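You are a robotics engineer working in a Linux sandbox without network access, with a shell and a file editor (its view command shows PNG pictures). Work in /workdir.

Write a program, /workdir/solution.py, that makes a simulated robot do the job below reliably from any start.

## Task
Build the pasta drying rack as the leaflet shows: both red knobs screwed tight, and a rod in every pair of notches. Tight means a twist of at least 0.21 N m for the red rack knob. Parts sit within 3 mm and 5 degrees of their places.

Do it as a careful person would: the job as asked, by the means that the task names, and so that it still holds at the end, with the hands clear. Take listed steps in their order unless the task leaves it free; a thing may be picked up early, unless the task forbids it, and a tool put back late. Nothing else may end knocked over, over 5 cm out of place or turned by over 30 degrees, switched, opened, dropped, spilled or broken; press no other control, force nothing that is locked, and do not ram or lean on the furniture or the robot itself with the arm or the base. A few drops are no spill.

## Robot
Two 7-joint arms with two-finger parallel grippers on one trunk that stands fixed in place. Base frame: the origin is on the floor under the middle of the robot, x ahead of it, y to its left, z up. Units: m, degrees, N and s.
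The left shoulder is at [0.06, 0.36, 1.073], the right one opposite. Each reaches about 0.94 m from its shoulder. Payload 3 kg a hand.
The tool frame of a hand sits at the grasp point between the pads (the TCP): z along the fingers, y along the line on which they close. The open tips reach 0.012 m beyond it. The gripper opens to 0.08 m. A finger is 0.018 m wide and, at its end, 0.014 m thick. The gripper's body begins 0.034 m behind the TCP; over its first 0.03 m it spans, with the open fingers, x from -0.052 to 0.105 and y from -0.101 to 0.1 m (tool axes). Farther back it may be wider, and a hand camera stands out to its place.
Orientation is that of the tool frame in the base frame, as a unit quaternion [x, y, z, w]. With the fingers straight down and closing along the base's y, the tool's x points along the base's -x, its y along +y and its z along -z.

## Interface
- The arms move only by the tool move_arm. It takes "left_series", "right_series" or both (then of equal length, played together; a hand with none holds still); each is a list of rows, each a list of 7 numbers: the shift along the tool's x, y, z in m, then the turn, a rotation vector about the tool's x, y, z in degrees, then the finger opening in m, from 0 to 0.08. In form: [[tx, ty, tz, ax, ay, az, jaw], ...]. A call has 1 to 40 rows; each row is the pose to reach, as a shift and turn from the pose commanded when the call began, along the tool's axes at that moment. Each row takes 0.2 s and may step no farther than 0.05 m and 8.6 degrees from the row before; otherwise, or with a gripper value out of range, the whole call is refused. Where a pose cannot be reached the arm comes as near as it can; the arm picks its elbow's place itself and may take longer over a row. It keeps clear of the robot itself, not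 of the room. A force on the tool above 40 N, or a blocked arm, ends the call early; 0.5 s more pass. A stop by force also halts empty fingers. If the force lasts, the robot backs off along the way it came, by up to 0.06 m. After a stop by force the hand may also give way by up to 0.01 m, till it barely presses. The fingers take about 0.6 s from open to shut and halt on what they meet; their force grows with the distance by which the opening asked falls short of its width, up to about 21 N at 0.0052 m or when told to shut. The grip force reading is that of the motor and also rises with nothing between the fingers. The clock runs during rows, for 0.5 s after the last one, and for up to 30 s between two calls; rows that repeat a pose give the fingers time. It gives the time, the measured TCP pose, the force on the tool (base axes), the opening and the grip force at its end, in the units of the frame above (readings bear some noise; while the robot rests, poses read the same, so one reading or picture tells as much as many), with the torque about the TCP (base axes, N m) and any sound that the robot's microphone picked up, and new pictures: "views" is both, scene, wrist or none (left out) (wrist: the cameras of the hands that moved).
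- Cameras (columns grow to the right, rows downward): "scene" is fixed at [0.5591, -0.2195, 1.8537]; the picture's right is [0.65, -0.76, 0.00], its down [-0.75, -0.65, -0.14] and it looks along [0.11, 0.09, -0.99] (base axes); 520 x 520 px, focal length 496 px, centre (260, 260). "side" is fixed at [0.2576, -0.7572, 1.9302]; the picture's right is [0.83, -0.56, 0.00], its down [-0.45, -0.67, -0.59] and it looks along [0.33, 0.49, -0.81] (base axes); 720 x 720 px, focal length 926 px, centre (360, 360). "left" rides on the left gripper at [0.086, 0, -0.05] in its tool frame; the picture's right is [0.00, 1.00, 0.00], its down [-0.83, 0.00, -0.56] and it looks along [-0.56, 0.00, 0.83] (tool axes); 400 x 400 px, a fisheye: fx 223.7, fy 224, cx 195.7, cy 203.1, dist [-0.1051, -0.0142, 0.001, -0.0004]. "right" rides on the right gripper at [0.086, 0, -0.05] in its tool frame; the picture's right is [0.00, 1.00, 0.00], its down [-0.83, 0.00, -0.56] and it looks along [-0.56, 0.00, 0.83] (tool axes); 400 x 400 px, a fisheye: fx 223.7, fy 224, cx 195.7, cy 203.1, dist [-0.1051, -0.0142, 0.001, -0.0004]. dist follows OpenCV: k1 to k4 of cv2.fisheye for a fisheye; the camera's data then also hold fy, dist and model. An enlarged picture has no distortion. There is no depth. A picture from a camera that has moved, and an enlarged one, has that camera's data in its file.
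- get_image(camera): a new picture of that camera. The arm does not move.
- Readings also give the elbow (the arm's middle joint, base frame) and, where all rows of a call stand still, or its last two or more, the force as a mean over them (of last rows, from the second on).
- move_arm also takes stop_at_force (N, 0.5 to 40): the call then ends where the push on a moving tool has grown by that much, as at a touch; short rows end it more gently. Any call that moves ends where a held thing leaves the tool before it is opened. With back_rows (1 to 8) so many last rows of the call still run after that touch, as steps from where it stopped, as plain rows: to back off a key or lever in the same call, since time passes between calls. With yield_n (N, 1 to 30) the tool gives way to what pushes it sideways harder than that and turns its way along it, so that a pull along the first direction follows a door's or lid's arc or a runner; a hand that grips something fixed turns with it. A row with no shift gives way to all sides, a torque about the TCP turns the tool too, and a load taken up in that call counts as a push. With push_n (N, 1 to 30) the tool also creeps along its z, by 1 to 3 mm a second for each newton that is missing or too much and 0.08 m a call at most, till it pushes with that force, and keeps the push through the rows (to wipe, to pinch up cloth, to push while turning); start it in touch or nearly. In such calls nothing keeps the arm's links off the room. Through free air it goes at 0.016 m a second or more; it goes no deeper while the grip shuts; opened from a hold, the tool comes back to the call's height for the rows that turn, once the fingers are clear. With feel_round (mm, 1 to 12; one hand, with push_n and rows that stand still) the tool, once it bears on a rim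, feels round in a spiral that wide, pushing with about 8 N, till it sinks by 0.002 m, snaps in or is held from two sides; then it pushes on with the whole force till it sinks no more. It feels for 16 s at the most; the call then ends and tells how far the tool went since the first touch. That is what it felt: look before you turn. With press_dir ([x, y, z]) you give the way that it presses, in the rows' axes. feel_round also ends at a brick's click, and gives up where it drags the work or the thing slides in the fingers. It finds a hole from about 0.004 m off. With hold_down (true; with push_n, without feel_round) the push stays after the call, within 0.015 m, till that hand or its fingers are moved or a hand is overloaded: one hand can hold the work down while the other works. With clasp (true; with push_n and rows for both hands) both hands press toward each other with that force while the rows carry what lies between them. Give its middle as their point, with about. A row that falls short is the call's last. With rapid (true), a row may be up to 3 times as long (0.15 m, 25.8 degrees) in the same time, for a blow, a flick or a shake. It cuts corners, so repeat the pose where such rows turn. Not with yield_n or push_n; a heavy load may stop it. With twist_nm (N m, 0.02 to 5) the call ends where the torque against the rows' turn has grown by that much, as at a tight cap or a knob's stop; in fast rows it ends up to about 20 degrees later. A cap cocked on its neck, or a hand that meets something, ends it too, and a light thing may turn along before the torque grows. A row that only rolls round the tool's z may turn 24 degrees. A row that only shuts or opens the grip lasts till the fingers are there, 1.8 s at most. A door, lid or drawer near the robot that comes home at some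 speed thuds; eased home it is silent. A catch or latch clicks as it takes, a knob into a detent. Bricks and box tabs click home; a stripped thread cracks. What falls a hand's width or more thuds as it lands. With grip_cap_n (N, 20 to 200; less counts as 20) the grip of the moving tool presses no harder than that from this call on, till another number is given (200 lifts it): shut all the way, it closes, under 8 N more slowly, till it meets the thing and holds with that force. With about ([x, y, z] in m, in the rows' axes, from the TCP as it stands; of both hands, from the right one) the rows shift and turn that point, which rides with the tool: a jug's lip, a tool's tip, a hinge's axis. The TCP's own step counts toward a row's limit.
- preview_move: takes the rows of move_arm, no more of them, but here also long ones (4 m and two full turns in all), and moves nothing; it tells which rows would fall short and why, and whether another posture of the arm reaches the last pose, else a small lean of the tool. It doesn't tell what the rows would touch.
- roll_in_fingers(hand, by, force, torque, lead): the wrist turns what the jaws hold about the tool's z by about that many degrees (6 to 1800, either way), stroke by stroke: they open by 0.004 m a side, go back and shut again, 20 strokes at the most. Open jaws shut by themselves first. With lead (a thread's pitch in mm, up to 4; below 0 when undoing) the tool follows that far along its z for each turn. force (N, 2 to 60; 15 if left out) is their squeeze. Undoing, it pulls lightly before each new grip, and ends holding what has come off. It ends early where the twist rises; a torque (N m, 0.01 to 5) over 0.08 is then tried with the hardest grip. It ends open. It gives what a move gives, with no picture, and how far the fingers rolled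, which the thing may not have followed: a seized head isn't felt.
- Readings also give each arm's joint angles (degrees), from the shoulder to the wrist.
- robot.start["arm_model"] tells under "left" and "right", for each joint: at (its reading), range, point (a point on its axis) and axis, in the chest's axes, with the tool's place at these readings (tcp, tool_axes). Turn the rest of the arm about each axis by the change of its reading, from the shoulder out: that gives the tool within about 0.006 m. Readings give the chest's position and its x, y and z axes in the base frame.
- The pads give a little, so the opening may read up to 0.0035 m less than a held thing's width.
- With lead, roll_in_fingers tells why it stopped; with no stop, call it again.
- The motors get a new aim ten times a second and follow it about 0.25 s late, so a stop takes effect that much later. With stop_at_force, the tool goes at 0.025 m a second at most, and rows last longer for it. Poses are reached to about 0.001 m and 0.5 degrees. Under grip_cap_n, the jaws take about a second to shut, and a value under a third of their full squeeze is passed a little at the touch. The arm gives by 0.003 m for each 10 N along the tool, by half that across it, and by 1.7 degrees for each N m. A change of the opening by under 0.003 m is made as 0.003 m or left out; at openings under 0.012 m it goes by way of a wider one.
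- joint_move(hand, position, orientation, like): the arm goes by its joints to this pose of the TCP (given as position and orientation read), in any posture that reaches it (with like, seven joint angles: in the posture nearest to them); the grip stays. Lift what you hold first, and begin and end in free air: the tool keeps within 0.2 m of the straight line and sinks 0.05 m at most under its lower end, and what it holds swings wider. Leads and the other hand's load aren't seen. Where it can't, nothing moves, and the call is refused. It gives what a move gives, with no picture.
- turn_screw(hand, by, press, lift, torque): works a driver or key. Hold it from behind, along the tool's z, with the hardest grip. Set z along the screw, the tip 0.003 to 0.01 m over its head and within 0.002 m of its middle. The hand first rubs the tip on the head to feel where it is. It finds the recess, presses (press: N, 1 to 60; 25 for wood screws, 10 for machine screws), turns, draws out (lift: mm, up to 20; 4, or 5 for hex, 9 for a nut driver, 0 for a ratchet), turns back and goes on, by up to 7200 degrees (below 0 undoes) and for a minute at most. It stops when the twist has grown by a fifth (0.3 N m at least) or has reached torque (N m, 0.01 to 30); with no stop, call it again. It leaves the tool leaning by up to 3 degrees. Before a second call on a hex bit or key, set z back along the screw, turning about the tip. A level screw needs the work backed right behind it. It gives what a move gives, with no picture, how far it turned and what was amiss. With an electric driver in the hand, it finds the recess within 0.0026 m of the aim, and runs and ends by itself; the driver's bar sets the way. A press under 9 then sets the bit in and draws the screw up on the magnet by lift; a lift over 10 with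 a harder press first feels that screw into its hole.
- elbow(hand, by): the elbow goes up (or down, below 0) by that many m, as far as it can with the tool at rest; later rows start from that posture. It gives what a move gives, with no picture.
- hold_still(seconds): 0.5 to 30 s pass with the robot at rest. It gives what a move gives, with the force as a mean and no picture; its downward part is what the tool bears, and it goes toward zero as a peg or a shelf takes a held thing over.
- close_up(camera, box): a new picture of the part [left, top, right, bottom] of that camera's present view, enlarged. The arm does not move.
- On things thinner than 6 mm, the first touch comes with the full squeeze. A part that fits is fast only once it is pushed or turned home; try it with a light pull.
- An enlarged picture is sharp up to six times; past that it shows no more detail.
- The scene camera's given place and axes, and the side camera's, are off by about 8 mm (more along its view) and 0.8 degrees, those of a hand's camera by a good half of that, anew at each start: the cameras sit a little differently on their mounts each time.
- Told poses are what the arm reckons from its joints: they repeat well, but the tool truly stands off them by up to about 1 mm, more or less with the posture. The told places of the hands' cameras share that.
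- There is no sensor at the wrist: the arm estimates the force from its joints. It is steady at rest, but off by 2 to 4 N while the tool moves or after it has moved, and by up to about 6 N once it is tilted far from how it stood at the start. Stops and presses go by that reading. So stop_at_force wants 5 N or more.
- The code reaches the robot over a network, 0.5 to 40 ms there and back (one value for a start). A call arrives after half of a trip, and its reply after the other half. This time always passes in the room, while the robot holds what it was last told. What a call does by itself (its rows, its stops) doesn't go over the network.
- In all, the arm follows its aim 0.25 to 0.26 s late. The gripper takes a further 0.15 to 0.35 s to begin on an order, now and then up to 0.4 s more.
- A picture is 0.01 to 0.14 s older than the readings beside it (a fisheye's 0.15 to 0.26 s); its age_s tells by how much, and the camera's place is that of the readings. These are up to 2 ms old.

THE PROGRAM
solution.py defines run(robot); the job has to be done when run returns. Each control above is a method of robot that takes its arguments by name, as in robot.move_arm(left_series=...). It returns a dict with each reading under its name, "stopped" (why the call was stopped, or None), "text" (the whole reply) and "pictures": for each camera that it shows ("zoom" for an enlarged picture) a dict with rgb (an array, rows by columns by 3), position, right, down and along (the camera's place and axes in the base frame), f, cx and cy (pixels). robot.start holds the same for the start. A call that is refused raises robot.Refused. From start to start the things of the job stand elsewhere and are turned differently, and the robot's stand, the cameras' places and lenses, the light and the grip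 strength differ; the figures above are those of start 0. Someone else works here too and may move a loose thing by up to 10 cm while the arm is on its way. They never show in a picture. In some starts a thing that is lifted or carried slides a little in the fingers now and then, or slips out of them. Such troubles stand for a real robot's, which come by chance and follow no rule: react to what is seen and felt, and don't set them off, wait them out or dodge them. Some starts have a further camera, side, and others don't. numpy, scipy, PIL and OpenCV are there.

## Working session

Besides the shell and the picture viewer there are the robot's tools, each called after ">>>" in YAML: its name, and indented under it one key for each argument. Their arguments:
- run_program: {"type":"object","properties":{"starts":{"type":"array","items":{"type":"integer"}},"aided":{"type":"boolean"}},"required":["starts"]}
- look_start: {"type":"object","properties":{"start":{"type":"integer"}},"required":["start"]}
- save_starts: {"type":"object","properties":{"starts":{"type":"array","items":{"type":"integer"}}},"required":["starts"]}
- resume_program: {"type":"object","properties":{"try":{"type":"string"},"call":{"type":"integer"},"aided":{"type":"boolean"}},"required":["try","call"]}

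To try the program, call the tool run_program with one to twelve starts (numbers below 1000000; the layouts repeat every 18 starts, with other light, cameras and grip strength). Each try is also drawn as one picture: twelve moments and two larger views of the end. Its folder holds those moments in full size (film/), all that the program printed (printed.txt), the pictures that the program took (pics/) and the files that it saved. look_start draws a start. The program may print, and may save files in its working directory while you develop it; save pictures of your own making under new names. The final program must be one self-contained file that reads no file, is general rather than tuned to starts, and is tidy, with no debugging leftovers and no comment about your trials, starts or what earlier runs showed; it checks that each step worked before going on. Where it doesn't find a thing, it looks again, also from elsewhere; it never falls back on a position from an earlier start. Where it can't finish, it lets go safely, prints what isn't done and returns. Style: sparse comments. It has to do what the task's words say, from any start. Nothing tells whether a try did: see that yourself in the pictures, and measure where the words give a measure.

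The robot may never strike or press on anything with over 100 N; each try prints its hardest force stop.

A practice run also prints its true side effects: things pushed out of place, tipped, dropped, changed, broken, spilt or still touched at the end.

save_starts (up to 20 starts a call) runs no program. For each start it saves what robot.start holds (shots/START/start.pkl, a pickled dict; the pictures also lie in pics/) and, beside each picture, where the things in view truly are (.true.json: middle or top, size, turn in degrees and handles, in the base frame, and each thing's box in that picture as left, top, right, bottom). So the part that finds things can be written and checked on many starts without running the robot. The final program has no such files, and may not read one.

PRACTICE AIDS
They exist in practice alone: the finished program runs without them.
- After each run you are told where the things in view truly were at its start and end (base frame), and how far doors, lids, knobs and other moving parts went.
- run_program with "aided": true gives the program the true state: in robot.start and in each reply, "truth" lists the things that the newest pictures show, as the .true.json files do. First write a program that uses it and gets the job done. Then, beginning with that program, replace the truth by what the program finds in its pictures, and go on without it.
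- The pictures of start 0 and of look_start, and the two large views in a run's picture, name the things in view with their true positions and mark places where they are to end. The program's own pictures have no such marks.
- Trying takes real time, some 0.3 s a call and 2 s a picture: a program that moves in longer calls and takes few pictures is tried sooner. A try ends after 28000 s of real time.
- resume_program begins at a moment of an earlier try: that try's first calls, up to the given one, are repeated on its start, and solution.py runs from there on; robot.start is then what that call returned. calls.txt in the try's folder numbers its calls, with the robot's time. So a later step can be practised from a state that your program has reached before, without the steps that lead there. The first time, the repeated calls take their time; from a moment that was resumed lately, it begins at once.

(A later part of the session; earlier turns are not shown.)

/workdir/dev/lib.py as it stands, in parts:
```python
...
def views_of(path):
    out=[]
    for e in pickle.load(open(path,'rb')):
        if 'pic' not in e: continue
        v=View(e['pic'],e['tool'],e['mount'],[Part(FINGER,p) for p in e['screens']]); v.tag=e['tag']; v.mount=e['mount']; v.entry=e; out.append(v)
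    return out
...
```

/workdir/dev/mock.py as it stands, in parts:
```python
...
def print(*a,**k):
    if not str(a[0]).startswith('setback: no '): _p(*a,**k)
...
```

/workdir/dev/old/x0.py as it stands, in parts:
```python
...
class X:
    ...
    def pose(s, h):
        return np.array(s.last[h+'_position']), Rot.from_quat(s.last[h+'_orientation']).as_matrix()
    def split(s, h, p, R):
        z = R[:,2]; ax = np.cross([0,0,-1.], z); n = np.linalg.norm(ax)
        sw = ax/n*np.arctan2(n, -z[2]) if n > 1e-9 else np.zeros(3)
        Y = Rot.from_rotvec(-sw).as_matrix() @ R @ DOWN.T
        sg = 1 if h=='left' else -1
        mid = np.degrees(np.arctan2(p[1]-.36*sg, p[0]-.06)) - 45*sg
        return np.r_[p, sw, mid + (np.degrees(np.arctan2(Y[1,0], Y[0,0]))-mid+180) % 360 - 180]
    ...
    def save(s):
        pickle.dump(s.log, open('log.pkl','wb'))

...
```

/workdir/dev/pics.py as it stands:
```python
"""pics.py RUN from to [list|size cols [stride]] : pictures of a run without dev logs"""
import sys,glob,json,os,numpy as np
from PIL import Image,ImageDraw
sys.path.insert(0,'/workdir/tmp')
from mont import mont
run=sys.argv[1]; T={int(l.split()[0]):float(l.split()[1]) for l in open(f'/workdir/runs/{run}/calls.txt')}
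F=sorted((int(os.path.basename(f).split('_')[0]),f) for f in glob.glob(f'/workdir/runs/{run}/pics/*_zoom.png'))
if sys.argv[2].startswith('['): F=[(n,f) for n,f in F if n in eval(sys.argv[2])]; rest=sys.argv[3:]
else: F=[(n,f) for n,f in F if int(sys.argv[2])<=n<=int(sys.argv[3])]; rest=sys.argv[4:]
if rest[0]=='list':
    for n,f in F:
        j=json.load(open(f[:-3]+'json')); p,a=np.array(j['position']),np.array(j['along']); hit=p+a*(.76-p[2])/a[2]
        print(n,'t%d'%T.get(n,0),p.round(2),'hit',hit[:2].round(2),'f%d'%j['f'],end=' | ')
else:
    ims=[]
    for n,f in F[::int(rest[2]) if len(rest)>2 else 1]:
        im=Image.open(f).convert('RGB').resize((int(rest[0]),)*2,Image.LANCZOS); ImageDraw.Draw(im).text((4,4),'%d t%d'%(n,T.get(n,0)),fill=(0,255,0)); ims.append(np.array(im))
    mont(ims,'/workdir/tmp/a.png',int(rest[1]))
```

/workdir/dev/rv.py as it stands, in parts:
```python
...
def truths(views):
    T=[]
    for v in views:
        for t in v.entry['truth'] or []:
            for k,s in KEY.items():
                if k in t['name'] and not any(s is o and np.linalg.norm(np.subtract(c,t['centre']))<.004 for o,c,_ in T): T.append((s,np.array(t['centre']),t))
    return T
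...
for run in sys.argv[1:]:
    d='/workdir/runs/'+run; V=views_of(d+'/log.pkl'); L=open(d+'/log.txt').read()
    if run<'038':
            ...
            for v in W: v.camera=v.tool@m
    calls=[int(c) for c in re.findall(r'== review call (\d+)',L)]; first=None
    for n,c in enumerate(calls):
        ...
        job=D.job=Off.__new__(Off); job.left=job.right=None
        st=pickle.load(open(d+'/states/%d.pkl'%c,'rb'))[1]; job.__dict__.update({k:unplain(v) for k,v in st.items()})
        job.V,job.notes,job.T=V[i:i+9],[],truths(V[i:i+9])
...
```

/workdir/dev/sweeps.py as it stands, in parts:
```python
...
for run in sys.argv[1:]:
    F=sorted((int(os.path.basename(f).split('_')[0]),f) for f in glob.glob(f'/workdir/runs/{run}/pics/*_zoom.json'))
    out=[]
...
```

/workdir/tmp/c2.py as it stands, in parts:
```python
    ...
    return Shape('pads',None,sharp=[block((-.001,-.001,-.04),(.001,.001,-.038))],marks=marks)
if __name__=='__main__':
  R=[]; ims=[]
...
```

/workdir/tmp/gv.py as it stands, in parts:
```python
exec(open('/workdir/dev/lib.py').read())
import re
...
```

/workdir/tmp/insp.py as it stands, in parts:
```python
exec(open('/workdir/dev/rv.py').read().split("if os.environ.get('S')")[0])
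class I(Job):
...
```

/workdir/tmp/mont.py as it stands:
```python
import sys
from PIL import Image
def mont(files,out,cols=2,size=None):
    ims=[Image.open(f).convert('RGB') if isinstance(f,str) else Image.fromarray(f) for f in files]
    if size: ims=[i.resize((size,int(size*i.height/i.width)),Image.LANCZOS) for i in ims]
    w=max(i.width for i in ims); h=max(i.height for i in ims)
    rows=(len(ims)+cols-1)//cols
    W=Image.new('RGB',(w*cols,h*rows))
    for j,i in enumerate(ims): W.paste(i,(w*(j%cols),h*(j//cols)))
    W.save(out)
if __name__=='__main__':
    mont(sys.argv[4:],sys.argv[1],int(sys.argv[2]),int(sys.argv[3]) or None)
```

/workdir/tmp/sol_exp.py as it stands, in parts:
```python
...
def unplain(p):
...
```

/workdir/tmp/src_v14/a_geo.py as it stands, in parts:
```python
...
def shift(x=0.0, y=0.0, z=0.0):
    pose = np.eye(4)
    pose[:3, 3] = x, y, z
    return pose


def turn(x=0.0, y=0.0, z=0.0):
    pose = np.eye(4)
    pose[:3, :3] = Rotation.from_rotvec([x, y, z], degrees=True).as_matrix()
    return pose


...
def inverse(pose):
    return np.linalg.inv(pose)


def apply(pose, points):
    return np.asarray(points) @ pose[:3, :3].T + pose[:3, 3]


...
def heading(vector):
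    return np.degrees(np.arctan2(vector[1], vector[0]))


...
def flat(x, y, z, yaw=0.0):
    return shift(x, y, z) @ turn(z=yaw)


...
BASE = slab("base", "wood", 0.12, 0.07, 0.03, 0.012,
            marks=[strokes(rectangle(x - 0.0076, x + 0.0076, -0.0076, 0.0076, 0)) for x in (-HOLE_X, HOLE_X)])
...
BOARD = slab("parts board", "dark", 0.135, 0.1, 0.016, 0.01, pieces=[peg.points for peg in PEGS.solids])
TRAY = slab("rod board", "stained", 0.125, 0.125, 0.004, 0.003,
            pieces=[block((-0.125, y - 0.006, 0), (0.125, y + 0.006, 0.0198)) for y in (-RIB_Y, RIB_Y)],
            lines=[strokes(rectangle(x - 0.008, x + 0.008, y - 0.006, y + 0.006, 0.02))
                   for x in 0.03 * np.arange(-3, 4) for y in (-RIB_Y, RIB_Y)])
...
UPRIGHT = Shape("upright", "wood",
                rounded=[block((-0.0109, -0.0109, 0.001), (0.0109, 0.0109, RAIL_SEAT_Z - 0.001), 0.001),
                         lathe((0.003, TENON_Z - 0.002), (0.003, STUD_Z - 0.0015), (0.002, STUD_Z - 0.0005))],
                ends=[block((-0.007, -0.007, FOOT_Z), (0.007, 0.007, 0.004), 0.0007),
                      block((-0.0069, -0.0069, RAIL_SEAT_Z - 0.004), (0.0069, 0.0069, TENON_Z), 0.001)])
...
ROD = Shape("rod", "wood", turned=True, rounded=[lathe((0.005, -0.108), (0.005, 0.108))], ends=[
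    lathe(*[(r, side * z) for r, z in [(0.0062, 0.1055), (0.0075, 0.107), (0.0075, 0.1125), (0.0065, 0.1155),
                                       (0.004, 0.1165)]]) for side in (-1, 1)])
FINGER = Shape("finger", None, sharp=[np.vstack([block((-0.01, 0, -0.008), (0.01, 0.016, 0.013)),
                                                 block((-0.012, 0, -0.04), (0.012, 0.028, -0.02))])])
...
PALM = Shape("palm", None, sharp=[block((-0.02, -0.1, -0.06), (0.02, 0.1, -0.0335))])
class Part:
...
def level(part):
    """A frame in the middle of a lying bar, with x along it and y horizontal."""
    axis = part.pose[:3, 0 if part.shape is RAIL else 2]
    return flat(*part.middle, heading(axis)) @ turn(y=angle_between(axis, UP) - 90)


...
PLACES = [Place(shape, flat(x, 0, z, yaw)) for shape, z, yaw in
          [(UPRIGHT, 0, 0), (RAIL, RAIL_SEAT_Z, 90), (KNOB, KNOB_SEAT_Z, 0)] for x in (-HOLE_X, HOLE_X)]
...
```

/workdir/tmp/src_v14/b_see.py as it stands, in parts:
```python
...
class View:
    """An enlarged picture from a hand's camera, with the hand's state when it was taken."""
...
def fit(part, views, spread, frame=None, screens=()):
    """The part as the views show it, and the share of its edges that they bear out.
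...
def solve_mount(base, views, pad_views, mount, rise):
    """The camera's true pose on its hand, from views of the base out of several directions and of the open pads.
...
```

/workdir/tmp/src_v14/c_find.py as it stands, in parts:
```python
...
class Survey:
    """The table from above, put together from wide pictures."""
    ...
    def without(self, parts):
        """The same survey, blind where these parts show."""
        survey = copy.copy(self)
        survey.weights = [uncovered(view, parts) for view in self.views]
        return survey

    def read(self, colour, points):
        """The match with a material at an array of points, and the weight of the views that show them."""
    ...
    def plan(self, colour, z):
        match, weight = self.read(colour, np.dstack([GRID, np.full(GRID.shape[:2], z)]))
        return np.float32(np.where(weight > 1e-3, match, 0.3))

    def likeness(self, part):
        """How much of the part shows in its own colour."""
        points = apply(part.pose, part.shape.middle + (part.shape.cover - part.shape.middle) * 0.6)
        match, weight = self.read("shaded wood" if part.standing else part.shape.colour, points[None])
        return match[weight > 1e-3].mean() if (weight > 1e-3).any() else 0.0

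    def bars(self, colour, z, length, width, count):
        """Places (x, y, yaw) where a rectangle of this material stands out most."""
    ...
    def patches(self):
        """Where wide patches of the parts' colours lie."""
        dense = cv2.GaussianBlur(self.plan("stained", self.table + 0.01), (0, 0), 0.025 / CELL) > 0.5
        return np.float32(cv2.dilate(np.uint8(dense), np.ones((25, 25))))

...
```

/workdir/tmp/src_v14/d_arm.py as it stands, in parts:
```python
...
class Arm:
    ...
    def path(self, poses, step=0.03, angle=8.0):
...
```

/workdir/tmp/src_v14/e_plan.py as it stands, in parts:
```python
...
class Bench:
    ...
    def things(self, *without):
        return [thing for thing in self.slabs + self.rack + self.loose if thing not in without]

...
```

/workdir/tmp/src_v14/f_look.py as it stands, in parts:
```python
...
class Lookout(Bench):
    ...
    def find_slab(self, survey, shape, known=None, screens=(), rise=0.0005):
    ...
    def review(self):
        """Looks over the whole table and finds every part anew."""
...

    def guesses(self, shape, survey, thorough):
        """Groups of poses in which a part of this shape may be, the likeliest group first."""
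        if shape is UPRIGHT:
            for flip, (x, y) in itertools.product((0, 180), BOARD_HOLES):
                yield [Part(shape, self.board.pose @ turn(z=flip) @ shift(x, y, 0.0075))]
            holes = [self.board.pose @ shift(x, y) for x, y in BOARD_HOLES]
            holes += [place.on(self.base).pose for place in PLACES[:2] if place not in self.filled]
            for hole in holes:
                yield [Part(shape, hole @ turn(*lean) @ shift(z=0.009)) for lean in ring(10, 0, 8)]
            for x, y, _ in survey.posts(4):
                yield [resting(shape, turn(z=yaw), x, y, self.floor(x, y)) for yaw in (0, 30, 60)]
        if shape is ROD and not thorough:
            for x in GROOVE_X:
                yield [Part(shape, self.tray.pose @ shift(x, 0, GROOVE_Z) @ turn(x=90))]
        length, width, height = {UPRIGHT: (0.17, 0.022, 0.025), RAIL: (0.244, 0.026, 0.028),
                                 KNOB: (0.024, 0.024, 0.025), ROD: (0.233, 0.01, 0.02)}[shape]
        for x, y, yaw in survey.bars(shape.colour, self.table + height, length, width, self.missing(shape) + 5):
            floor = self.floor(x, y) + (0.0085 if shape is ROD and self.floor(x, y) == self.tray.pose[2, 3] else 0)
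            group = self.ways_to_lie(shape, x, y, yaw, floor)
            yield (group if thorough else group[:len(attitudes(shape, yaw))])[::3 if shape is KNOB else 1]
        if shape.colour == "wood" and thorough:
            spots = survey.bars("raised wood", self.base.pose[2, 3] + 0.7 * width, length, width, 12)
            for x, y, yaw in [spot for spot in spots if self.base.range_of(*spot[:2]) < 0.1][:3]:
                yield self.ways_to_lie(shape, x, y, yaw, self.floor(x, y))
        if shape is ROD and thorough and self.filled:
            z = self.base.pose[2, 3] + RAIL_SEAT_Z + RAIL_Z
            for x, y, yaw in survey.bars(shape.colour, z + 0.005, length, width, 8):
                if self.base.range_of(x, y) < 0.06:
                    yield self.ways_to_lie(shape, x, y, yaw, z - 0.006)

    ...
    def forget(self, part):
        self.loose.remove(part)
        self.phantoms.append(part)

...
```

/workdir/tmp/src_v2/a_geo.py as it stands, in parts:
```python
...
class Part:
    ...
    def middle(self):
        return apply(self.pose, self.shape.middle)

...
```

View /workdir/runs/053_start115/film.png

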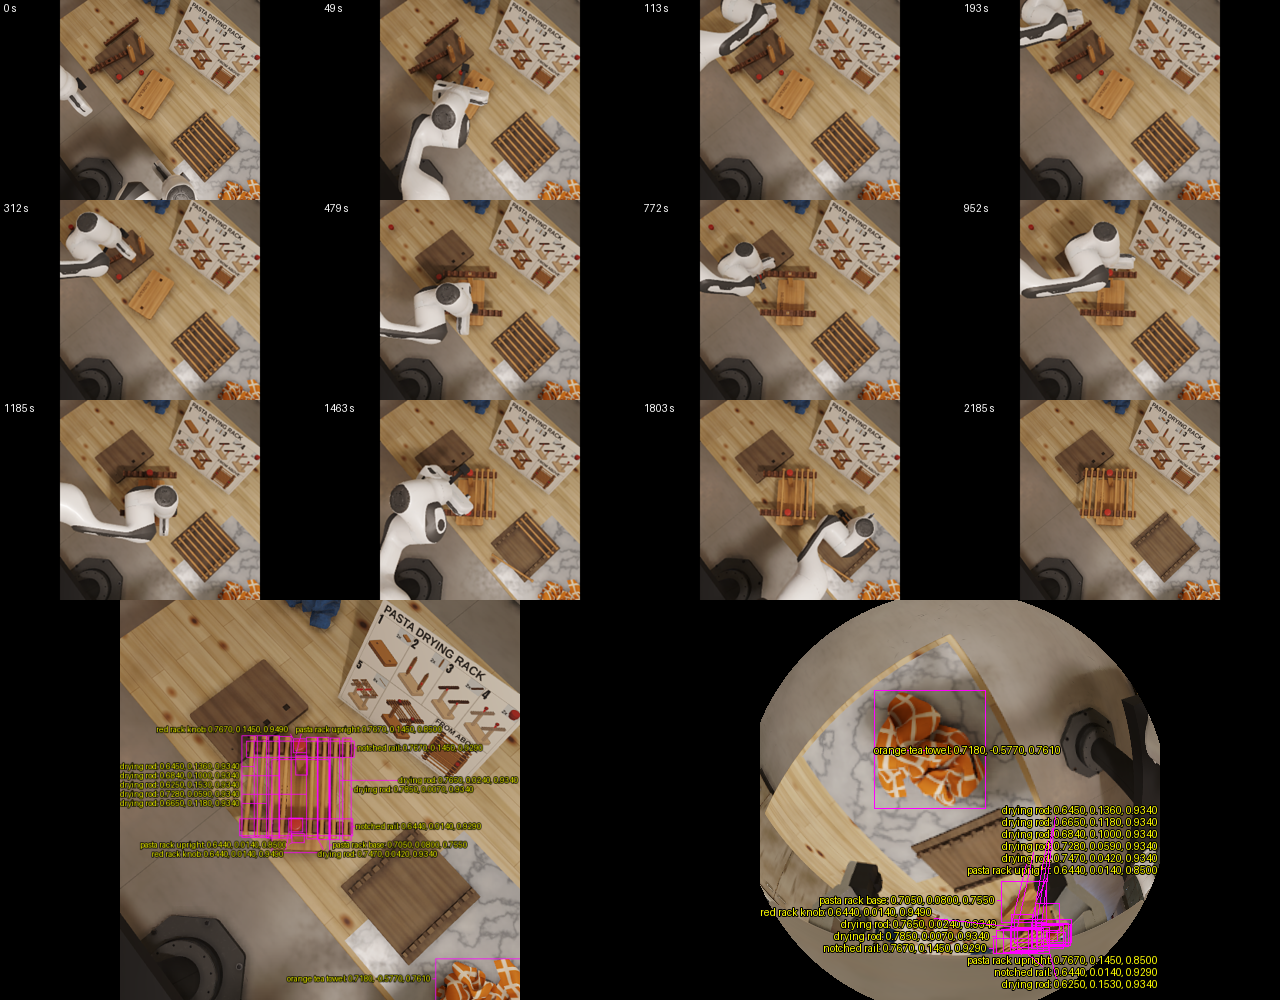

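```bash
cd /workdir; python dev/pics.py 053_start115 300 545 list | cut -c1-140 | head -30
```

```text
307 t471 [0.62 0.62 0.86] hit [0.71 0.59] f175 | 318 t481 [0.55 0.05 1.02] hit [ 0.73 -0.11] f201 | 319 t482 [0.55 0.05 1.02] hit [ 0.73 -0.
```

```bash
cd /workdir; python dev/pics.py 053_start115 290 545 list | tr '|' '\n' | cut -c1-100; python dev/pics.py 053_start115 "[318,319,320]" 520 3
```

```text
290 t455 [0.67 0.18 1.02] hit [0.85 0.02] f701 
 291 t456 [0.67 0.18 1.02] hit [0.85 0.02] f679 
 307 t471 [0.62 0.62 0.86] hit [0.71 0.59] f175 
 318 t481 [0.55 0.05 1.02] hit [ 0.73 -0.11] f201 
 319 t482 [0.55 0.05 1.02] hit [ 0.73 -0.11] f713 
 320 t483 [0.55 0.05 1.02] hit [ 0.73 -0.11] f686 
 535 t719 [0.64 0.64 0.83] hit [0.7  0.61] f198 
 544 t737 [ 0.73 -0.56  1.13] hit [ 0.73 -0.56] f240 
 
```

View /workdir/tmp/a.png

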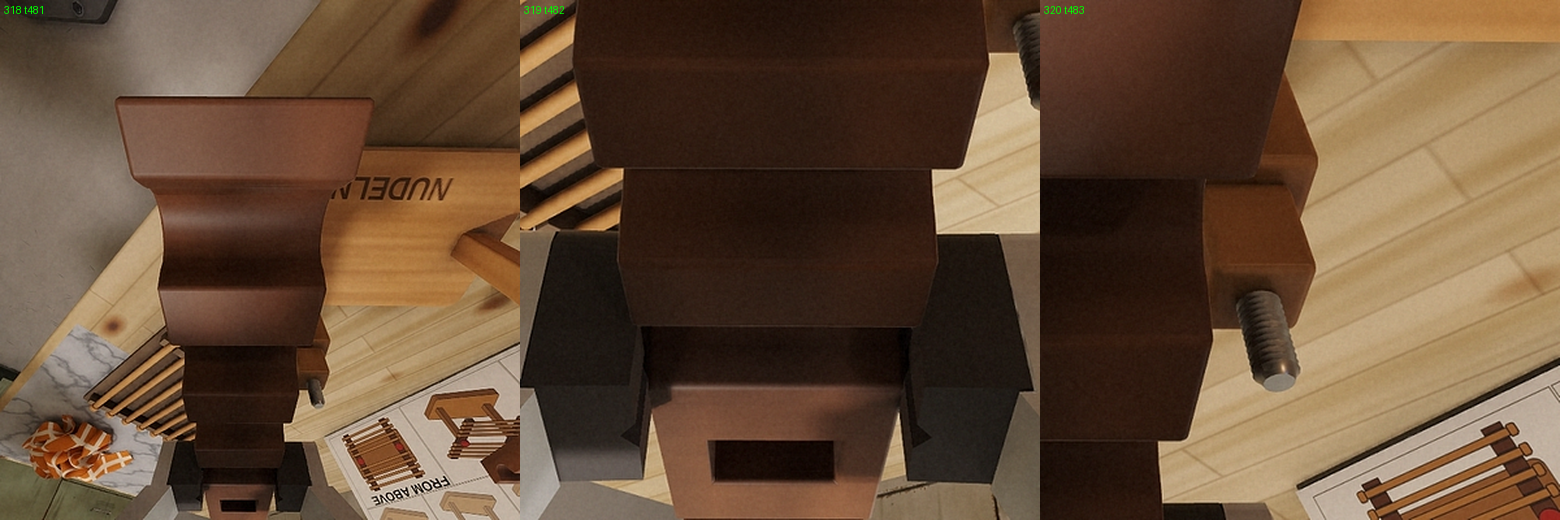

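```bash
cd /workdir; python dev/pics.py 053_start115 1090 1323 list | tr '|' '\n' | cut -c1-70 | awk '{printf "%s;", $0} END {print ""}' | sed 's/  */ /g' | cut -c1-3000
```

```text
1091 t1747 [0.52 0.08 1.06] hit [0.72 0.08] f517 ; 1094 t1752 [0.82 0.1 1.1 ] hit [0.71 0.1 ] f545 ; 1098 t1766 [0.71 0.07 1.2 ] hit [0.71 0.08] f240 ; 1101 t1772 [ 0.83 -0.36 0.88] hit [ 0.83 -0.28] f223 ; 1114 t1800 [ 0.74 -0.56 1.14] hit [ 0.74 -0.56] f240 ; 1117 t1811 [ 0.72 -0.33 1.14] hit [ 0.72 -0.33] f240 ; 1120 t1812 [ 0.74 -0.18 1.13] hit [ 0.74 -0.18] f240 ; 1124 t1816 [0.73 0.02 1.14] hit [0.73 0.02] f240 ; 1127 t1821 [0.72 0.21 1.15] hit [0.72 0.21] f240 ; 1130 t1826 [0.72 0.43 1.13] hit [0.72 0.43] f240 ; 1133 t1832 [0.75 0.6 1.15] hit [0.75 0.6 ] f240 ; 1136 t1836 [0.7 0.08 1.28] hit [0.7 0.08] f240 ; 1139 t1840 [0.71 0.28 1.15] hit [0.71 0.01] f354 ; 1144 t1848 [ 0.92 -0.23 1.01] hit [ 0.84 -0.23] f305 ; 1147 t1851 [ 0.77 -0.36 0.98] hit [ 0.84 -0.23] f391 ; 1151 t1857 [0.76 0.17 1.11] hit [0.71 0.08] f429 ; 1154 t1861 [0.6 0.24 1.07] hit [0.71 0.06] f413 ; 1157 t1866 [0.55 0.18 1.07] hit [0.73 0.08] f413 ; 1160 t1868 [ 0.66 -0.02 1.11] hit [0.71 0.08] f421 ; 1163 t1871 [0.55 0.18 1.07] hit [0.73 0.07] f414 ; 1166 t1882 [0.79 0.05 1.11] hit [0.68 0.05] f531 ; 1170 t1885 [0.71 0.07 1.27] hit [0.71 0.07] f240 ; 1173 t1888 [ 0.83 -0.15 0.89] hit [ 0.84 -0.23] f183 ; 1184 t1917 [0.58 0.08 1.01] hit [0.87 0.1 ] f93 ; 1185 t1917 [0.58 0.08 1.01] hit [0.87 0.1 ] f139 ; 1195 t1949 [0.71 0.08 1.2 ] hit [0.71 0.08] f240 ; 1198 t1953 [ 0.84 -0.39 0.88] hit [ 0.87 -0.3 ] f227 ; 1208 t1969 [0.54 0.07 1.01] hit [0.83 0.1 ] f219 ; 1209 t1969 [0.54 0.07 1.01] hit [0.83 0.1 ] f215 ; 1219 t1986 [0.71 0.08 1.2 ] hit [0.7 0.08] f240 ; 1222 t1990 [ 0.75 -0.55 1.13] hit [ 0.75 -0.55] f240 ; 1225 t1992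 [ 0.75 -0.39 1.14] hit [ 0.75 -0.38] f240 ; 1228 t1997 [ 0.74 -0.12 1.14] hit [ 0.74 -0.12] f240 ; 1232 t2013 [0.74 0.04 1.15] hit [0.74 0.04] f240 ; 1235 t2018 [0.73 0.19 1.15] hit [0.73 0.19] f240 ; 1238 t2031 [0.76 0.38 1.14] hit [0.75 0.38] f240 ; 1241 t2038 [0.74 0.62 1.14] hit [0.74 0.62] f240 ; 1244 t2051 [0.71 0.08 1.28] hit [0.7 0.08] f240 ; 1248 t2056 [0.51 0.08 1.16] hit [0.77 0.08] f350 ; 1251 t2059 [0.75 0.27 1.11] hit [0.76 0.03] f634 ; 1254 t2068 [ 0.84 -0.01 1.1 ] hit [0.75 0.04] f406 ; 1257 t2071 [0.82 0.08 1.1 ] hit [0.71 0.09] f539 ; 1260 t2074 [0.54 0.18 1.07] hit [0.71 0.08] f409 ; 1263 t2084 [0.81 0.13 1.1 ] hit [0.72 0.08] f425 ; 1266 t2087 [0.73 0.18 1.1 ] hit [0.73 0.07] f545 ; 1272 t2093 [ 0.74 -0.55 1.13] hit [ 0.74 -0.56] f240 ; 1275 t2099 [ 0.72 -0.37 1.13] hit [ 0.72 -0.37] f240 ; 1278 t2104 [ 0.72 -0.12 1.15] hit [ 0.71 -0.12] f240 ; 1282 t2115 [0.74 0.01 1.14] hit [0.74 0.02] f240 ; 1285 t2122 [0.74 0.23 1.15] hit [0.74 0.23] f240 ; 1288 t2126 [0.72 0.45 1.14] hit [0.72 0.45] f240 ; 1291 t2131 [0.71 0.62 1.15] hit [0.71 0.62] f240 ; 1294 t2133 [0.71 0.08 1.28] hit [0.7 0.07] f240 ; 1297 t2136 [0.71 0.28 1.16] hit [0.71 0.01] f356 ; 1301 t2147 [0.73 0.29 1.07] hit [0.73 0.08] f528 ; 1304 t2148 [0.84 0.08 1.18] hit [0.71 0.08] f617 ; 1307 t2151 [0.65 0.18 1.2 ] hit [0.71 0.07] f318 ; 1310 t2155 [0.75 0.06 1.2 ] hit [0.63 0.13
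```

```bash
cd /workdir; python dev/pics.py 053_start115 "[1120,1219,1228,1244,1294,1307]" 480 3
```

```text
(no output)
```

View /workdir/tmp/a.png

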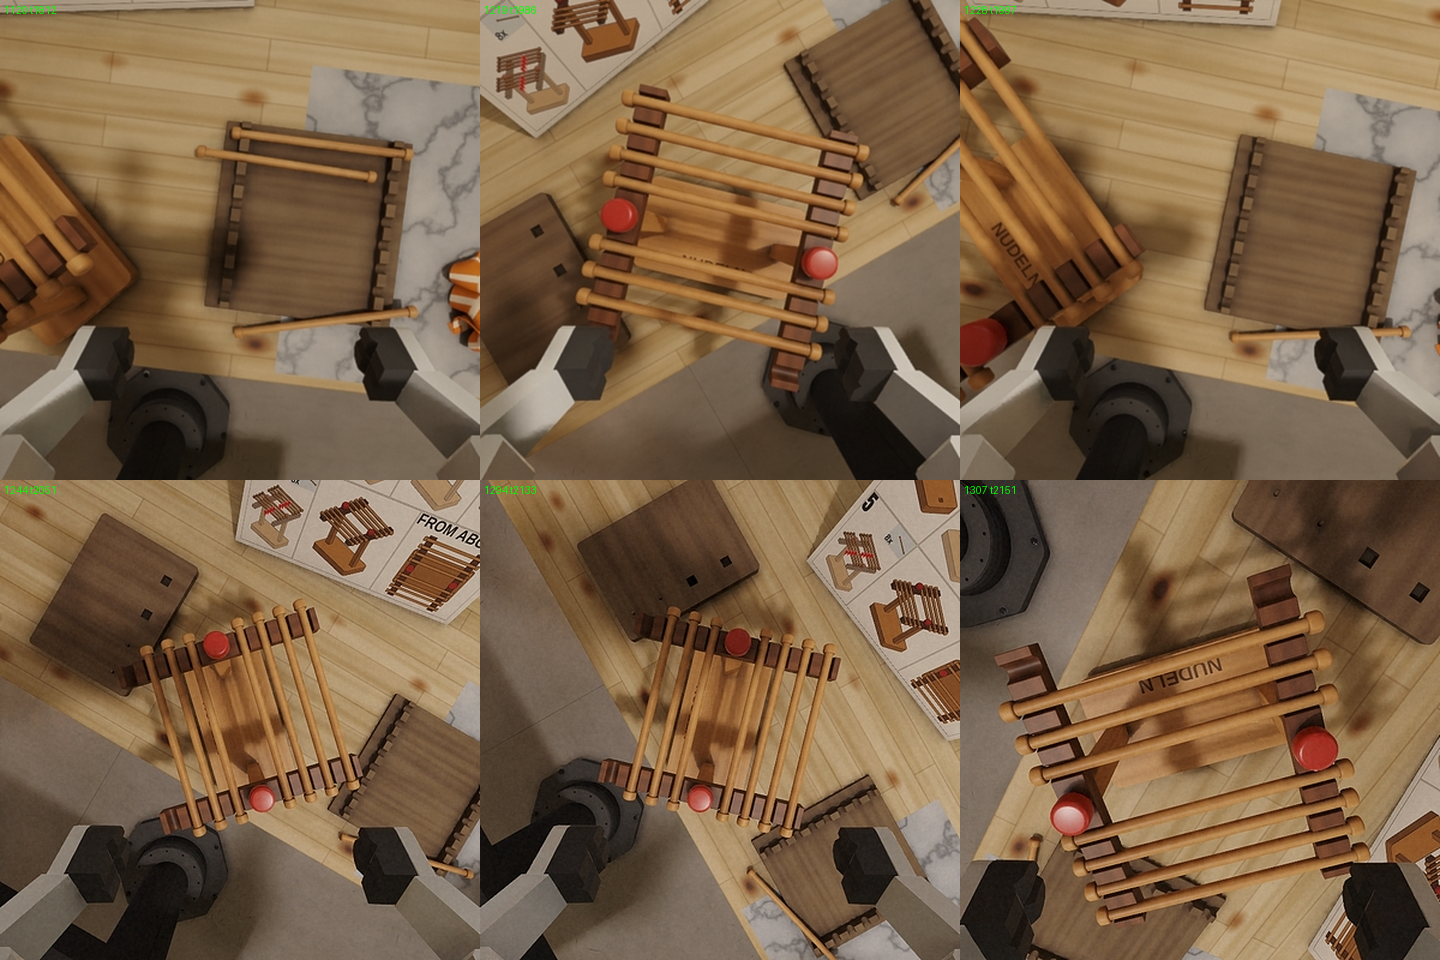

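```bash
cd /workdir; grep -n "class View" -A32 src/b_see.py; grep -n "def look(" -B1 -A22 src/d_arm.py; grep -n "def views_of" -A14 dev/lib.py; cat runs/053_start115/pics/*1120*.json | tr -d ' \n' | cut -c1-500
```

```text
3:class View:
4-    """An enlarged picture from a hand's camera, with the hand's state when it was taken."""
5-
6-    def __init__(self, picture, tool, mount, screens):
7-        self.rgb, self.f = picture["rgb"], picture["f"]
8-        self.centre = np.array([picture["cx"], picture["cy"]]) - 0.5
9-        self.tool, self.camera, self.screens = tool, tool @ mount, screens
10-        self.blurred = {}
11-
12-    @property
13-    def eye(self):
14-        return self.camera[:3, 3]
15-
16-    def posed(self, tool, mount, screens=()):
17-        """The same picture, taken to be from another pose."""
18-        view = copy.copy(self)
19-        view.tool, view.camera, view.screens = tool, tool @ mount, screens
20-        return view
21-
22-    def project(self, points):
23-        seen = apply(inverse(self.camera), points)
24-        return seen[..., :2] / seen[..., 2:].clip(1e-4) * self.f + self.centre
25-
26-    def shows(self, points, screens=()):
27-        spots = self.project(points)
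28-        shown = ((spots > 2) & (spots < np.array(self.rgb.shape[1::-1]) - 3)).all(axis=1)
29-        for screen in [*self.screens, *screens]:
30-            if shown.any():
31-                shown[shown] = ~screen.hides(self.eye, points[shown])
32-        return shown
33-
34-    def colours(self, points, blur=0.7):
35-        """Logarithmic colours at an array of points of shape (rows, columns, 3)."""
181-
182:    def look(self, points=None, margin=6):
183-        """An enlarged picture of these points, or a wide one."""
184-        centre = np.array([self.lens["cx"], self.lens["cy"]])
185-        half = widest = 0.56 * self.lens["f"]
186-        if points is not None:
187-            spots = self.fisheye(np.atleast_2d(points))
188-            half = np.clip(np.ptp(spots, axis=0).max() / 2 + margin, 30, widest)
189-            aside = (spots.min(axis=0) + spots.max(axis=0)) / 2 - centre
190-            centre = centre + unit(aside) * min(np.linalg.norm(aside), 0.83 * self.lens["f"] - half)
191-        reply = self.bench.call("close_up", camera=self.side, box=np.r_[centre - half, centre + half].tolist())
192-        fingers = [Part(FINGER, self.tool @ turn(z=side) @ shift(y=self.gap / 2)) for side in (0, 180)]
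193-        return View(reply["pictures"]["zoom"], self.tool, self.mount, [*fingers, Part(PALM, self.tool)])
194-
195-    def look_at_load(self):
196-        points = apply(self.grasp, self.load.cover)
197-        return self.look(apply(self.tool, points[points[:, 0] > 0] if self.load is ROD else points), 16)
198-
199-    def vantage(self, point, distance, yaw, lean=0.0):
200-        """The tool pose whose camera looks straight at point."""
201-        tool = hand_pose((0, 0, 0), yaw, lean)
202-        return shift(*(point - apply(tool @ self.mount, (0, 0, distance)))) @ tool
203-
204-
6:def views_of(path):
7-    out=[]
8-    for e in pickle.load(open(path,'rb')):
9-        if 'pic' not in e: continue
10-        v=View(e['pic'],e['tool'],e['mount'],[Part(FINGER,p) for p in e['screens']]); v.tag=e['tag']; v.mount=e['mount']; v.entry=e; out.append(v)
11-    return out
12-def truth_of(start):
13-    T={}
14-    j=json.load(open(f'/workdir/shots/{start}/pics/000_scene.true.json'))
15-    for t in (j if isinstance(j,list) else j['things']): T.setdefault(t['name'],[]).append(t)
16-    return T
17-def overlay(view, parts, scale=2, screens=None, colours=None):
18-    im=cv2.resize(view.rgb,None,fx=scale,fy=scale,interpolation=cv2.INTER_CUBIC)
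19-    for k,p in enumerate(parts):
20-        pts,w,m=p.shape.edges(apply(inverse(p.pose),view.eye),3/view.f)
{"position":[0.7425,-0.1825,1.129],"right":[0.1182,-0.9929,0.0003],"down":[-0.9929,-0.1182,0.0052],"along":[-0.0051,-0.0009,-1.0],"f":240.0,"cx":199.8,"cy":199.8,"age_s":0.185}
```

```bash
cd /workdir; sed -n 1,5p dev/lib.py; grep -n "self.mount\b.*=\|MOUNT" src/d_arm.py src/a_geo.py | head -5; grep -n "def __init__" -A16 src/d_arm.py | sed -n 1,24p; ls runs/053_start115/pics | head -5; grep -n "def solve_mount" -A4 src/b_see.py
```

```text
import pickle, json, glob, sys, time, os
sys.path.insert(0,'/workdir/tmp')
from mont import mont
for f in sorted(glob.glob('/workdir/src/[a-z]_*.py')): exec(compile(open(f).read(), f, 'exec'))
np.set_printoptions(suppress=True, linewidth=200, precision=4)
src/d_arm.py:41:        self.mount = inverse(self.tool) @ camera
32:    def __init__(self, bench, side):
33-        self.bench, self.side, self.sign = bench, side, 1 if side == "left" else -1
34-        start = bench.robot.start
35-        chest = np.array(start["chest position"])
36-        self.shoulder = chest + np.array(start["arm_model"][side]["point"][0]) @ np.array(start["chest axes"])
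37-        self.home = hand_pose(self.shoulder + (0.57, 0.26 * self.sign, 0.02), -60 * self.sign)
38-        self.lens = start["pictures"][side]
39-        camera, axes = shift(*self.lens["position"]), np.c_[self.lens["right"], self.lens["down"], self.lens["along"]]
40-        camera[:3, :3] = Rotation.from_matrix(axes).as_matrix()
41-        self.mount = inverse(self.tool) @ camera
42-        self.opening = min(self.gap, 0.08)
43-        self.load = self.grasp = None
44-
45-    def reading(self, name):
46-        return self.bench.readings[f"{self.side}_{name}"]
47-
48-    @property
000_left.json
000_left.png
000_right.json
000_right.png
000_scene.json
179:def solve_mount(base, views, pad_views, mount, rise):
180-    """The camera's true pose on its hand, from views of the base out of several directions and of the open pads.
181-
182-    Also gives the base's pose, whose height may be off by rise, and how badly the worst view agrees.
183-    """
```

```bash
cd /workdir; cat > dev/rp.py <<'E'
# offline review from a run without dev logs: python dev/rp.py RUN "[first sweep calls]" "(x,y,yaw of base)"
exec(open('/workdir/dev/lib.py').read())
from PIL import Image
a=np.radians(34); NOM=shift(.086,0,-.05); NOM[:3,:3]=np.c_[(0,1,0),(-np.cos(a),0,-np.sin(a)),(-np.sin(a),0,np.cos(a))]
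def load(run):
    out={}
    for f in glob.glob(f'/workdir/runs/{run}/pics/*_zoom.json'):
        j=json.load(open(f)); j['rgb']=np.array(Image.open(f[:-4]+'png').convert('RGB'))
        cam=shift(*j['position']); cam[:3,:3]=Rotation.from_matrix(np.c_[j['right'],j['down'],j['along']]).as_matrix()
        tool=cam@inverse(NOM); n=int(os.path.basename(f).split('_')[0])
        out[n]=View(j,tool,NOM,[Part(FINGER,tool@turn(z=s)@shift(y=.04)) for s in (0,180)]+[Part(PALM,tool)]); out[n].n=n
    return [out[n] for n in sorted(out)]
class Off(Job):
    def sweep(self): return [(None,v) for v in self.V[:7]]
    def rack_view(self,arm):
        v=self.V[7]; self.base,b=fit(self.base,[v],(0.003,0.003,0,0,0,1.5),screens=self.rack); return v
    def view_of(self,*a,**k): return self.V[8]
    def examine(self,part):
        ok=any(np.linalg.norm(part.middle[:2]-t)<.03 for t in TRUE) and part.middle[2]<.8
        print('   examine',part.shape.name,part.middle.round(3),ok)
        if not ok: self.forget(part)
def setup(run):
    V=load(run); job=Off.__new__(Off); job.left=job.right=None; job.table=.7405
    job.board=job.tray=job.base=None; job.loose,job.filled,job.phantoms,job.doubt,job.clutter,job.calibrated=[],[],[],0,0.0,False
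    base=job.find_slab(Survey(V[:7],.7405),BASE,rise=.012); M={}
    base=Part(BASE,flat(*base.pose[:2,3],.7705,heading(base.pose[:3,0])))
    for side,cal,pads in ('right',V[7:10],V[:3]),('left',V[10:13],V[3:7]):
        M[side],pose,worst=solve_mount(base,cal,pads,NOM,0); job.base=Part(BASE,pose)
    return V,job,M
def mounted(W,M,sides):
    for v,s in zip(W,sides): v.camera=v.tool@M['right' if s=='r' else 'left']
    return W
if __name__=='__main__':
    run=sys.argv[1]; V,job,M=setup(run); TRUE=eval(os.environ.get('TRUE','[]'))
    S=Survey(mounted(V[:7],M,'rrrllll'),.7405); job.tray=job.find_slab(S,TRAY); job.board=job.find_slab(S,BOARD)
    CL=S.without(job.things()).patches() if 1 else 0; job.calibrated=True
    if os.environ.get('S'):
        _bf=best_fit
        def best_fit(group,views,*a,**k):
            p,b=_bf(group,views,*a,**k); f=sys._getframe(1)
            if p.shape.name==os.environ['S'] and 'survey' in f.f_locals and b>.45: print('  ',len(group),p.middle.round(3),'yaw%.0f b%.2f like%.2f'%(heading(level(p)[:3,0]),b,f.f_locals['survey'].likeness(p)),'T'*f.f_locals.get('thorough',0))
            return p,b
    x,y,yaw=eval(sys.argv[3])
    for c in eval(sys.argv[2]):
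        i=[v.n for v in V].index(c); job.V=mounted(V[i:i+9],M,'rrrllllll'); job.base=Part(BASE,flat(x,y,.7705,yaw)); job.clutter=CL
        job.filled=job.filled or PLACES[:6]; job.phantoms=[] if not os.environ.get('KEEP') else job.phantoms; job.loose=[]
        print('review',c); job.review()
        print('  filled',len(job.filled),'loose',[(p.shape.name,p.middle.round(3).tolist()) for p in job.loose])
E
S=rod TRUE="[(.62,-.29)]" timeout 500 python dev/rp.py 053_start115 "[1222]" "(.705,.08,-133)" 2>&1 | cut -c1-150 | tail -40
```

```text
   2 [0.75  0.097 0.932] yaw46 b0.48 like0.24 T
   2 [0.727 0.02  0.935] yaw47 b0.64 like0.00 T
   2 [0.73  0.063 0.94 ] yaw69 b0.52 like0.53 T
   2 [0.764 0.023 0.936] yaw47 b0.80 like0.00 T
   2 [0.683 0.098 0.936] yaw47 b0.88 like0.00 T
   2 [0.784 0.005 0.935] yaw47 b0.77 like0.00 T
   examine rod [0.72  0.087 0.779] False
   1 [0.755 0.037 0.771] yaw47 b0.54 like0.63 T
   1 [0.655 0.136 0.773] yaw47 b0.56 like0.03 T
   1 [0.695 0.084 0.772] yaw47 b0.57 like0.19 T
   1 [0.76  0.048 0.783] yaw57 b0.47 like0.50 T
   1 [0.719 0.069 0.771] yaw45 b0.57 like0.57 T
   1 [0.659 0.14  0.771] yaw47 b0.50 like0.04 T
   1 [0.755 0.037 0.771] yaw47 b0.53 like0.63 T
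   1 [0.721 0.086 0.772] yaw45 b0.65 like0.69 T
   2 [0.746 0.041 0.935] yaw47 b0.81 like0.00 T
   2 [0.664 0.117 0.936] yaw47 b0.93 like0.00 T
   2 [0.75  0.097 0.932] yaw46 b0.48 like0.24 T
   2 [0.725 0.019 0.935] yaw47 b0.64 like0.00 T
   2 [0.728 0.062 0.931] yaw67 b0.48 like0.56 T
   2 [0.765 0.023 0.936] yaw47 b0.81 like0.00 T
   2 [0.683 0.098 0.936] yaw47 b0.87 like0.00 T
   2 [0.784 0.005 0.936] yaw47 b0.77 like0.00 T
   examine rod [0.719 0.069 0.771] False
   1 [0.755 0.037 0.771] yaw47 b0.55 like0.63 T
   1 [0.656 0.137 0.772] yaw47 b0.55 like0.03 T
   1 [0.695 0.084 0.772] yaw47 b0.51 like0.19 T
   1 [0.727 0.078 0.771] yaw44 b0.56 like0.54 T
   1 [0.656 0.137 0.772] yaw47 b0.54 like0.03 T
   1 [0.755 0.037 0.771] yaw47 b0.52 like0.63 T
   1 [0.72  0.087 0.779] yaw45 b0.53 like0.69 T
   2 [0.746 0.041 0.936] yaw47 b0.75 like0.00 T
   2 [0.664 0.117 0.936] yaw47 b0.93 like0.00 T
   2 [0.736 0.107 0.95 ] yaw46 b0.46 like0.52 T
   2 [0.723 0.016 0.935] yaw47 b0.63 like0.00 T
   2 [0.765 0.023 0.936] yaw47 b0.81 like0.00 T
   2 [0.683 0.098 0.936] yaw47 b0.87 like0.00 T
   2 [0.784 0.005 0.936] yaw47 b0.77 like0.00 T
   examine rod [0.736 0.107 0.95 ] False
  filled 13 loose []
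```

```bash
cd /workdir; cat > tmp/t1.py <<'E'
__name__='x'
exec(open('/workdir/dev/rp.py').read())
V,job,M=setup('053_start115'); S=Survey(mounted(V[:7],M,'rrrllll'),.7405); job.tray=job.find_slab(S,TRAY); job.board=job.find_slab(S,BOARD)
job.base=Part(BASE,flat(.705,.08,.7705,-133)); job.filled=PLACES[:13]; ims=[]
for c in 1114,1222,1272:
    i=[v.n for v in V].index(c); W=mounted(V[i:i+8],M,'rrrlllll'); s=Survey(W,.7405).without(job.rack)
    print(c,[(round(x,2),round(y,2),yaw) for x,y,yaw in np.array(s.bars('wood',.7605,.233,.01,12)).tolist()])
    ims.append(np.repeat(np.uint8(s.plan('wood',.7505)[:,130:600]*255)[::-1,::-1,None],3,2))
Image.fromarray(np.hstack(ims)).save('tmp/a.png')
E
python tmp/t1.py
```

```text
1114 [(0.87, -0.27, 90.0), (0.84, -0.23, 87.5), (0.66, 0.13, 47.5), (0.76, 0.05, 47.5), (0.68, 0.1, 47.5), (0.75, 0.06, 35.0), (0.76, -0.66, 45.0), (0.64, -0.3, 105.0), (0.84, 0.69, 87.5), (0.68, 0.11, 130.0), (0.68, 0.05, 47.5), (0.74, 0.19, 40.0)]
1222 [(0.76, 0.05, 47.5), (0.66, 0.13, 47.5), (0.68, 0.09, 47.5), (0.74, 0.11, 45.0), (0.73, 0.06, 45.0), (0.74, 0.05, 57.5), (0.68, 0.11, 127.5), (0.71, -0.7, 37.5), (1.04, 0.62, 90.0), (0.84, 0.69, 87.5), (0.66, 0.09, 37.5), (0.86, 0.15, 45.0)]
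1272 [(0.66, 0.13, 47.5), (0.76, 0.05, 47.5), (0.82, 0.01, 47.5), (0.83, 0.09, 47.5), (0.73, 0.06, 47.5), (0.7, 0.1, 67.5), (0.63, 0.13, 87.5), (0.74, 0.12, 97.5), (0.78, 0.15, 45.0), (0.84, 0.69, 87.5), (0.74, 0.04, 37.5), (0.78, 0.17, 137.5)]
```

View /workdir/tmp/a.png

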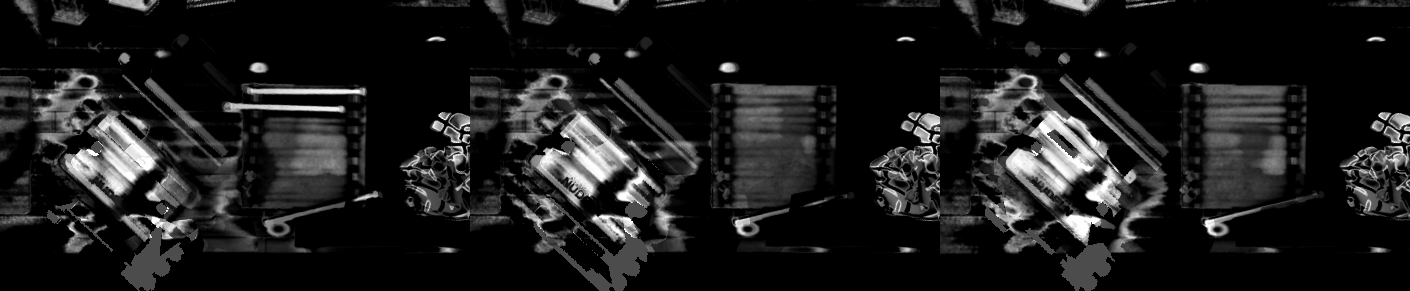

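```bash
cd /workdir; cat > tmp/cases.py <<'E'
src=open('/workdir/dev/rv.py').read().split("if os.environ.get('S')")[0]; exec(src)
C=[]
for d in sorted(glob.glob('/workdir/runs/0[345]*')):
    run=os.path.basename(d)
    if not os.path.exists(d+'/log.pkl') or not os.path.exists(d+'/log.txt') or run<'038': continue
    L=open(d+'/log.txt').read(); calls=[int(c) for c in re.findall(r'== review call (\d+)',L)]
    if len(calls)<2: continue
    V=views_of(d+'/log.pkl')
    for c in calls:
        i=next((i for i,v in enumerate(V) if 'sweep' in v.tag and int(v.tag.split()[0].split('/')[1])>c),None)
        if i is None or len(V)<i+9 or c<5 or not os.path.exists(d+'/states/%d.pkl'%c): continue
        st={k:unplain(v) for k,v in pickle.load(open(d+'/states/%d.pkl'%c,'rb'))[1].items()}
        if st.get('tray') is None or st.get('base') is None: continue
        T=truths(V[i:i+9]); tray=st['tray']; out=[]
        for s,cc,t in T:
            q=apply(inverse(tray.pose),cc)
            if s is ROD and cc[2]<.85 and not (abs(q[1])<.012 and abs(q[0])<.115 and abs(q[2]-.016)<.003) or s is UPRIGHT and cc[2]<.8: out.append((s.name,cc))
        if out:
            print(run,c,[(n,cc.round(2).tolist()) for n,cc in out])
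            C.append(dict(run=run,c=c,views=[(v.rgb,v.f,v.centre,v.camera,[p.pose for p in v.screens]) for v in V[i:i+8]],targets=out,base=st['base'].pose,tray=tray.pose,board=st['board'].pose,filled=[PLACES.index(p) for p in st['filled']]))
pickle.dump(C,open('/workdir/tmp/cases.pkl','wb'))
E
timeout 500 python tmp/cases.py 2>&1 | tail -30
```

```text
042_start24 1039 [('upright', [0.87, 0.26, 0.76])]
042_start24 1134 [('upright', [0.87, 0.26, 0.76])]
042_start24 1212 [('upright', [0.87, 0.26, 0.76])]
042_start24 1296 [('upright', [0.87, 0.26, 0.76])]
042_start31 484 [('upright', [0.73, 0.1, 0.78])]
042_start31 553 [('upright', [0.73, 0.1, 0.78])]
042_start31 618 [('upright', [0.73, 0.1, 0.78])]
042_start31 690 [('upright', [0.73, 0.1, 0.78])]
042_start31 754 [('upright', [0.73, 0.1, 0.78])]
042_start31 813 [('upright', [0.73, 0.1, 0.78])]
042_start31 872 [('upright', [0.73, 0.1, 0.78])]
042_start31 932 [('upright', [0.73, 0.1, 0.78])]
042_start31 961 [('upright', [0.73, 0.1, 0.78])]
042_start32 123 [('upright', [0.83, 0.2, 0.77])]
042_start32 215 [('upright', [0.7, 0.51, 0.75])]
042_start32 287 [('upright', [0.7, 0.43, 0.75])]
042_start32 373 [('upright', [0.72, 0.46, 0.75])]
042_start32 438 [('upright', [0.74, 0.33, 0.78])]
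042_start32 726 [('rod', [0.87, -0.16, 0.75])]
042_start32 775 [('rod', [0.87, -0.16, 0.75]), ('rod', [0.78, -0.11, 0.75])]
042_start32 875 [('rod', [0.87, -0.16, 0.75]), ('rod', [0.78, -0.17, 0.75])]
042_start32 939 [('rod', [0.87, -0.16, 0.75]), ('rod', [0.79, -0.17, 0.76])]
042_start32 1021 [('rod', [0.87, -0.16, 0.75])]
042_start32 1132 [('rod', [0.87, -0.16, 0.75]), ('rod', [0.67, -0.16, 0.75])]
042_start32 1227 [('rod', [0.87, -0.16, 0.75]), ('rod', [0.68, -0.17, 0.75])]
042_start35 83 [('upright', [0.73, 0.18, 0.78])]
042_start35 137 [('upright', [0.73, 0.18, 0.78])]
042_start35 207 [('upright', [0.75, 0.28, 0.77]), ('upright', [0.76, 0.22, 0.77])]
042_start35 338 [('upright', [0.77, 0.22, 0.75])]
048_start44 579 [('rod', [0.73, -0.38, 0.76])]
```

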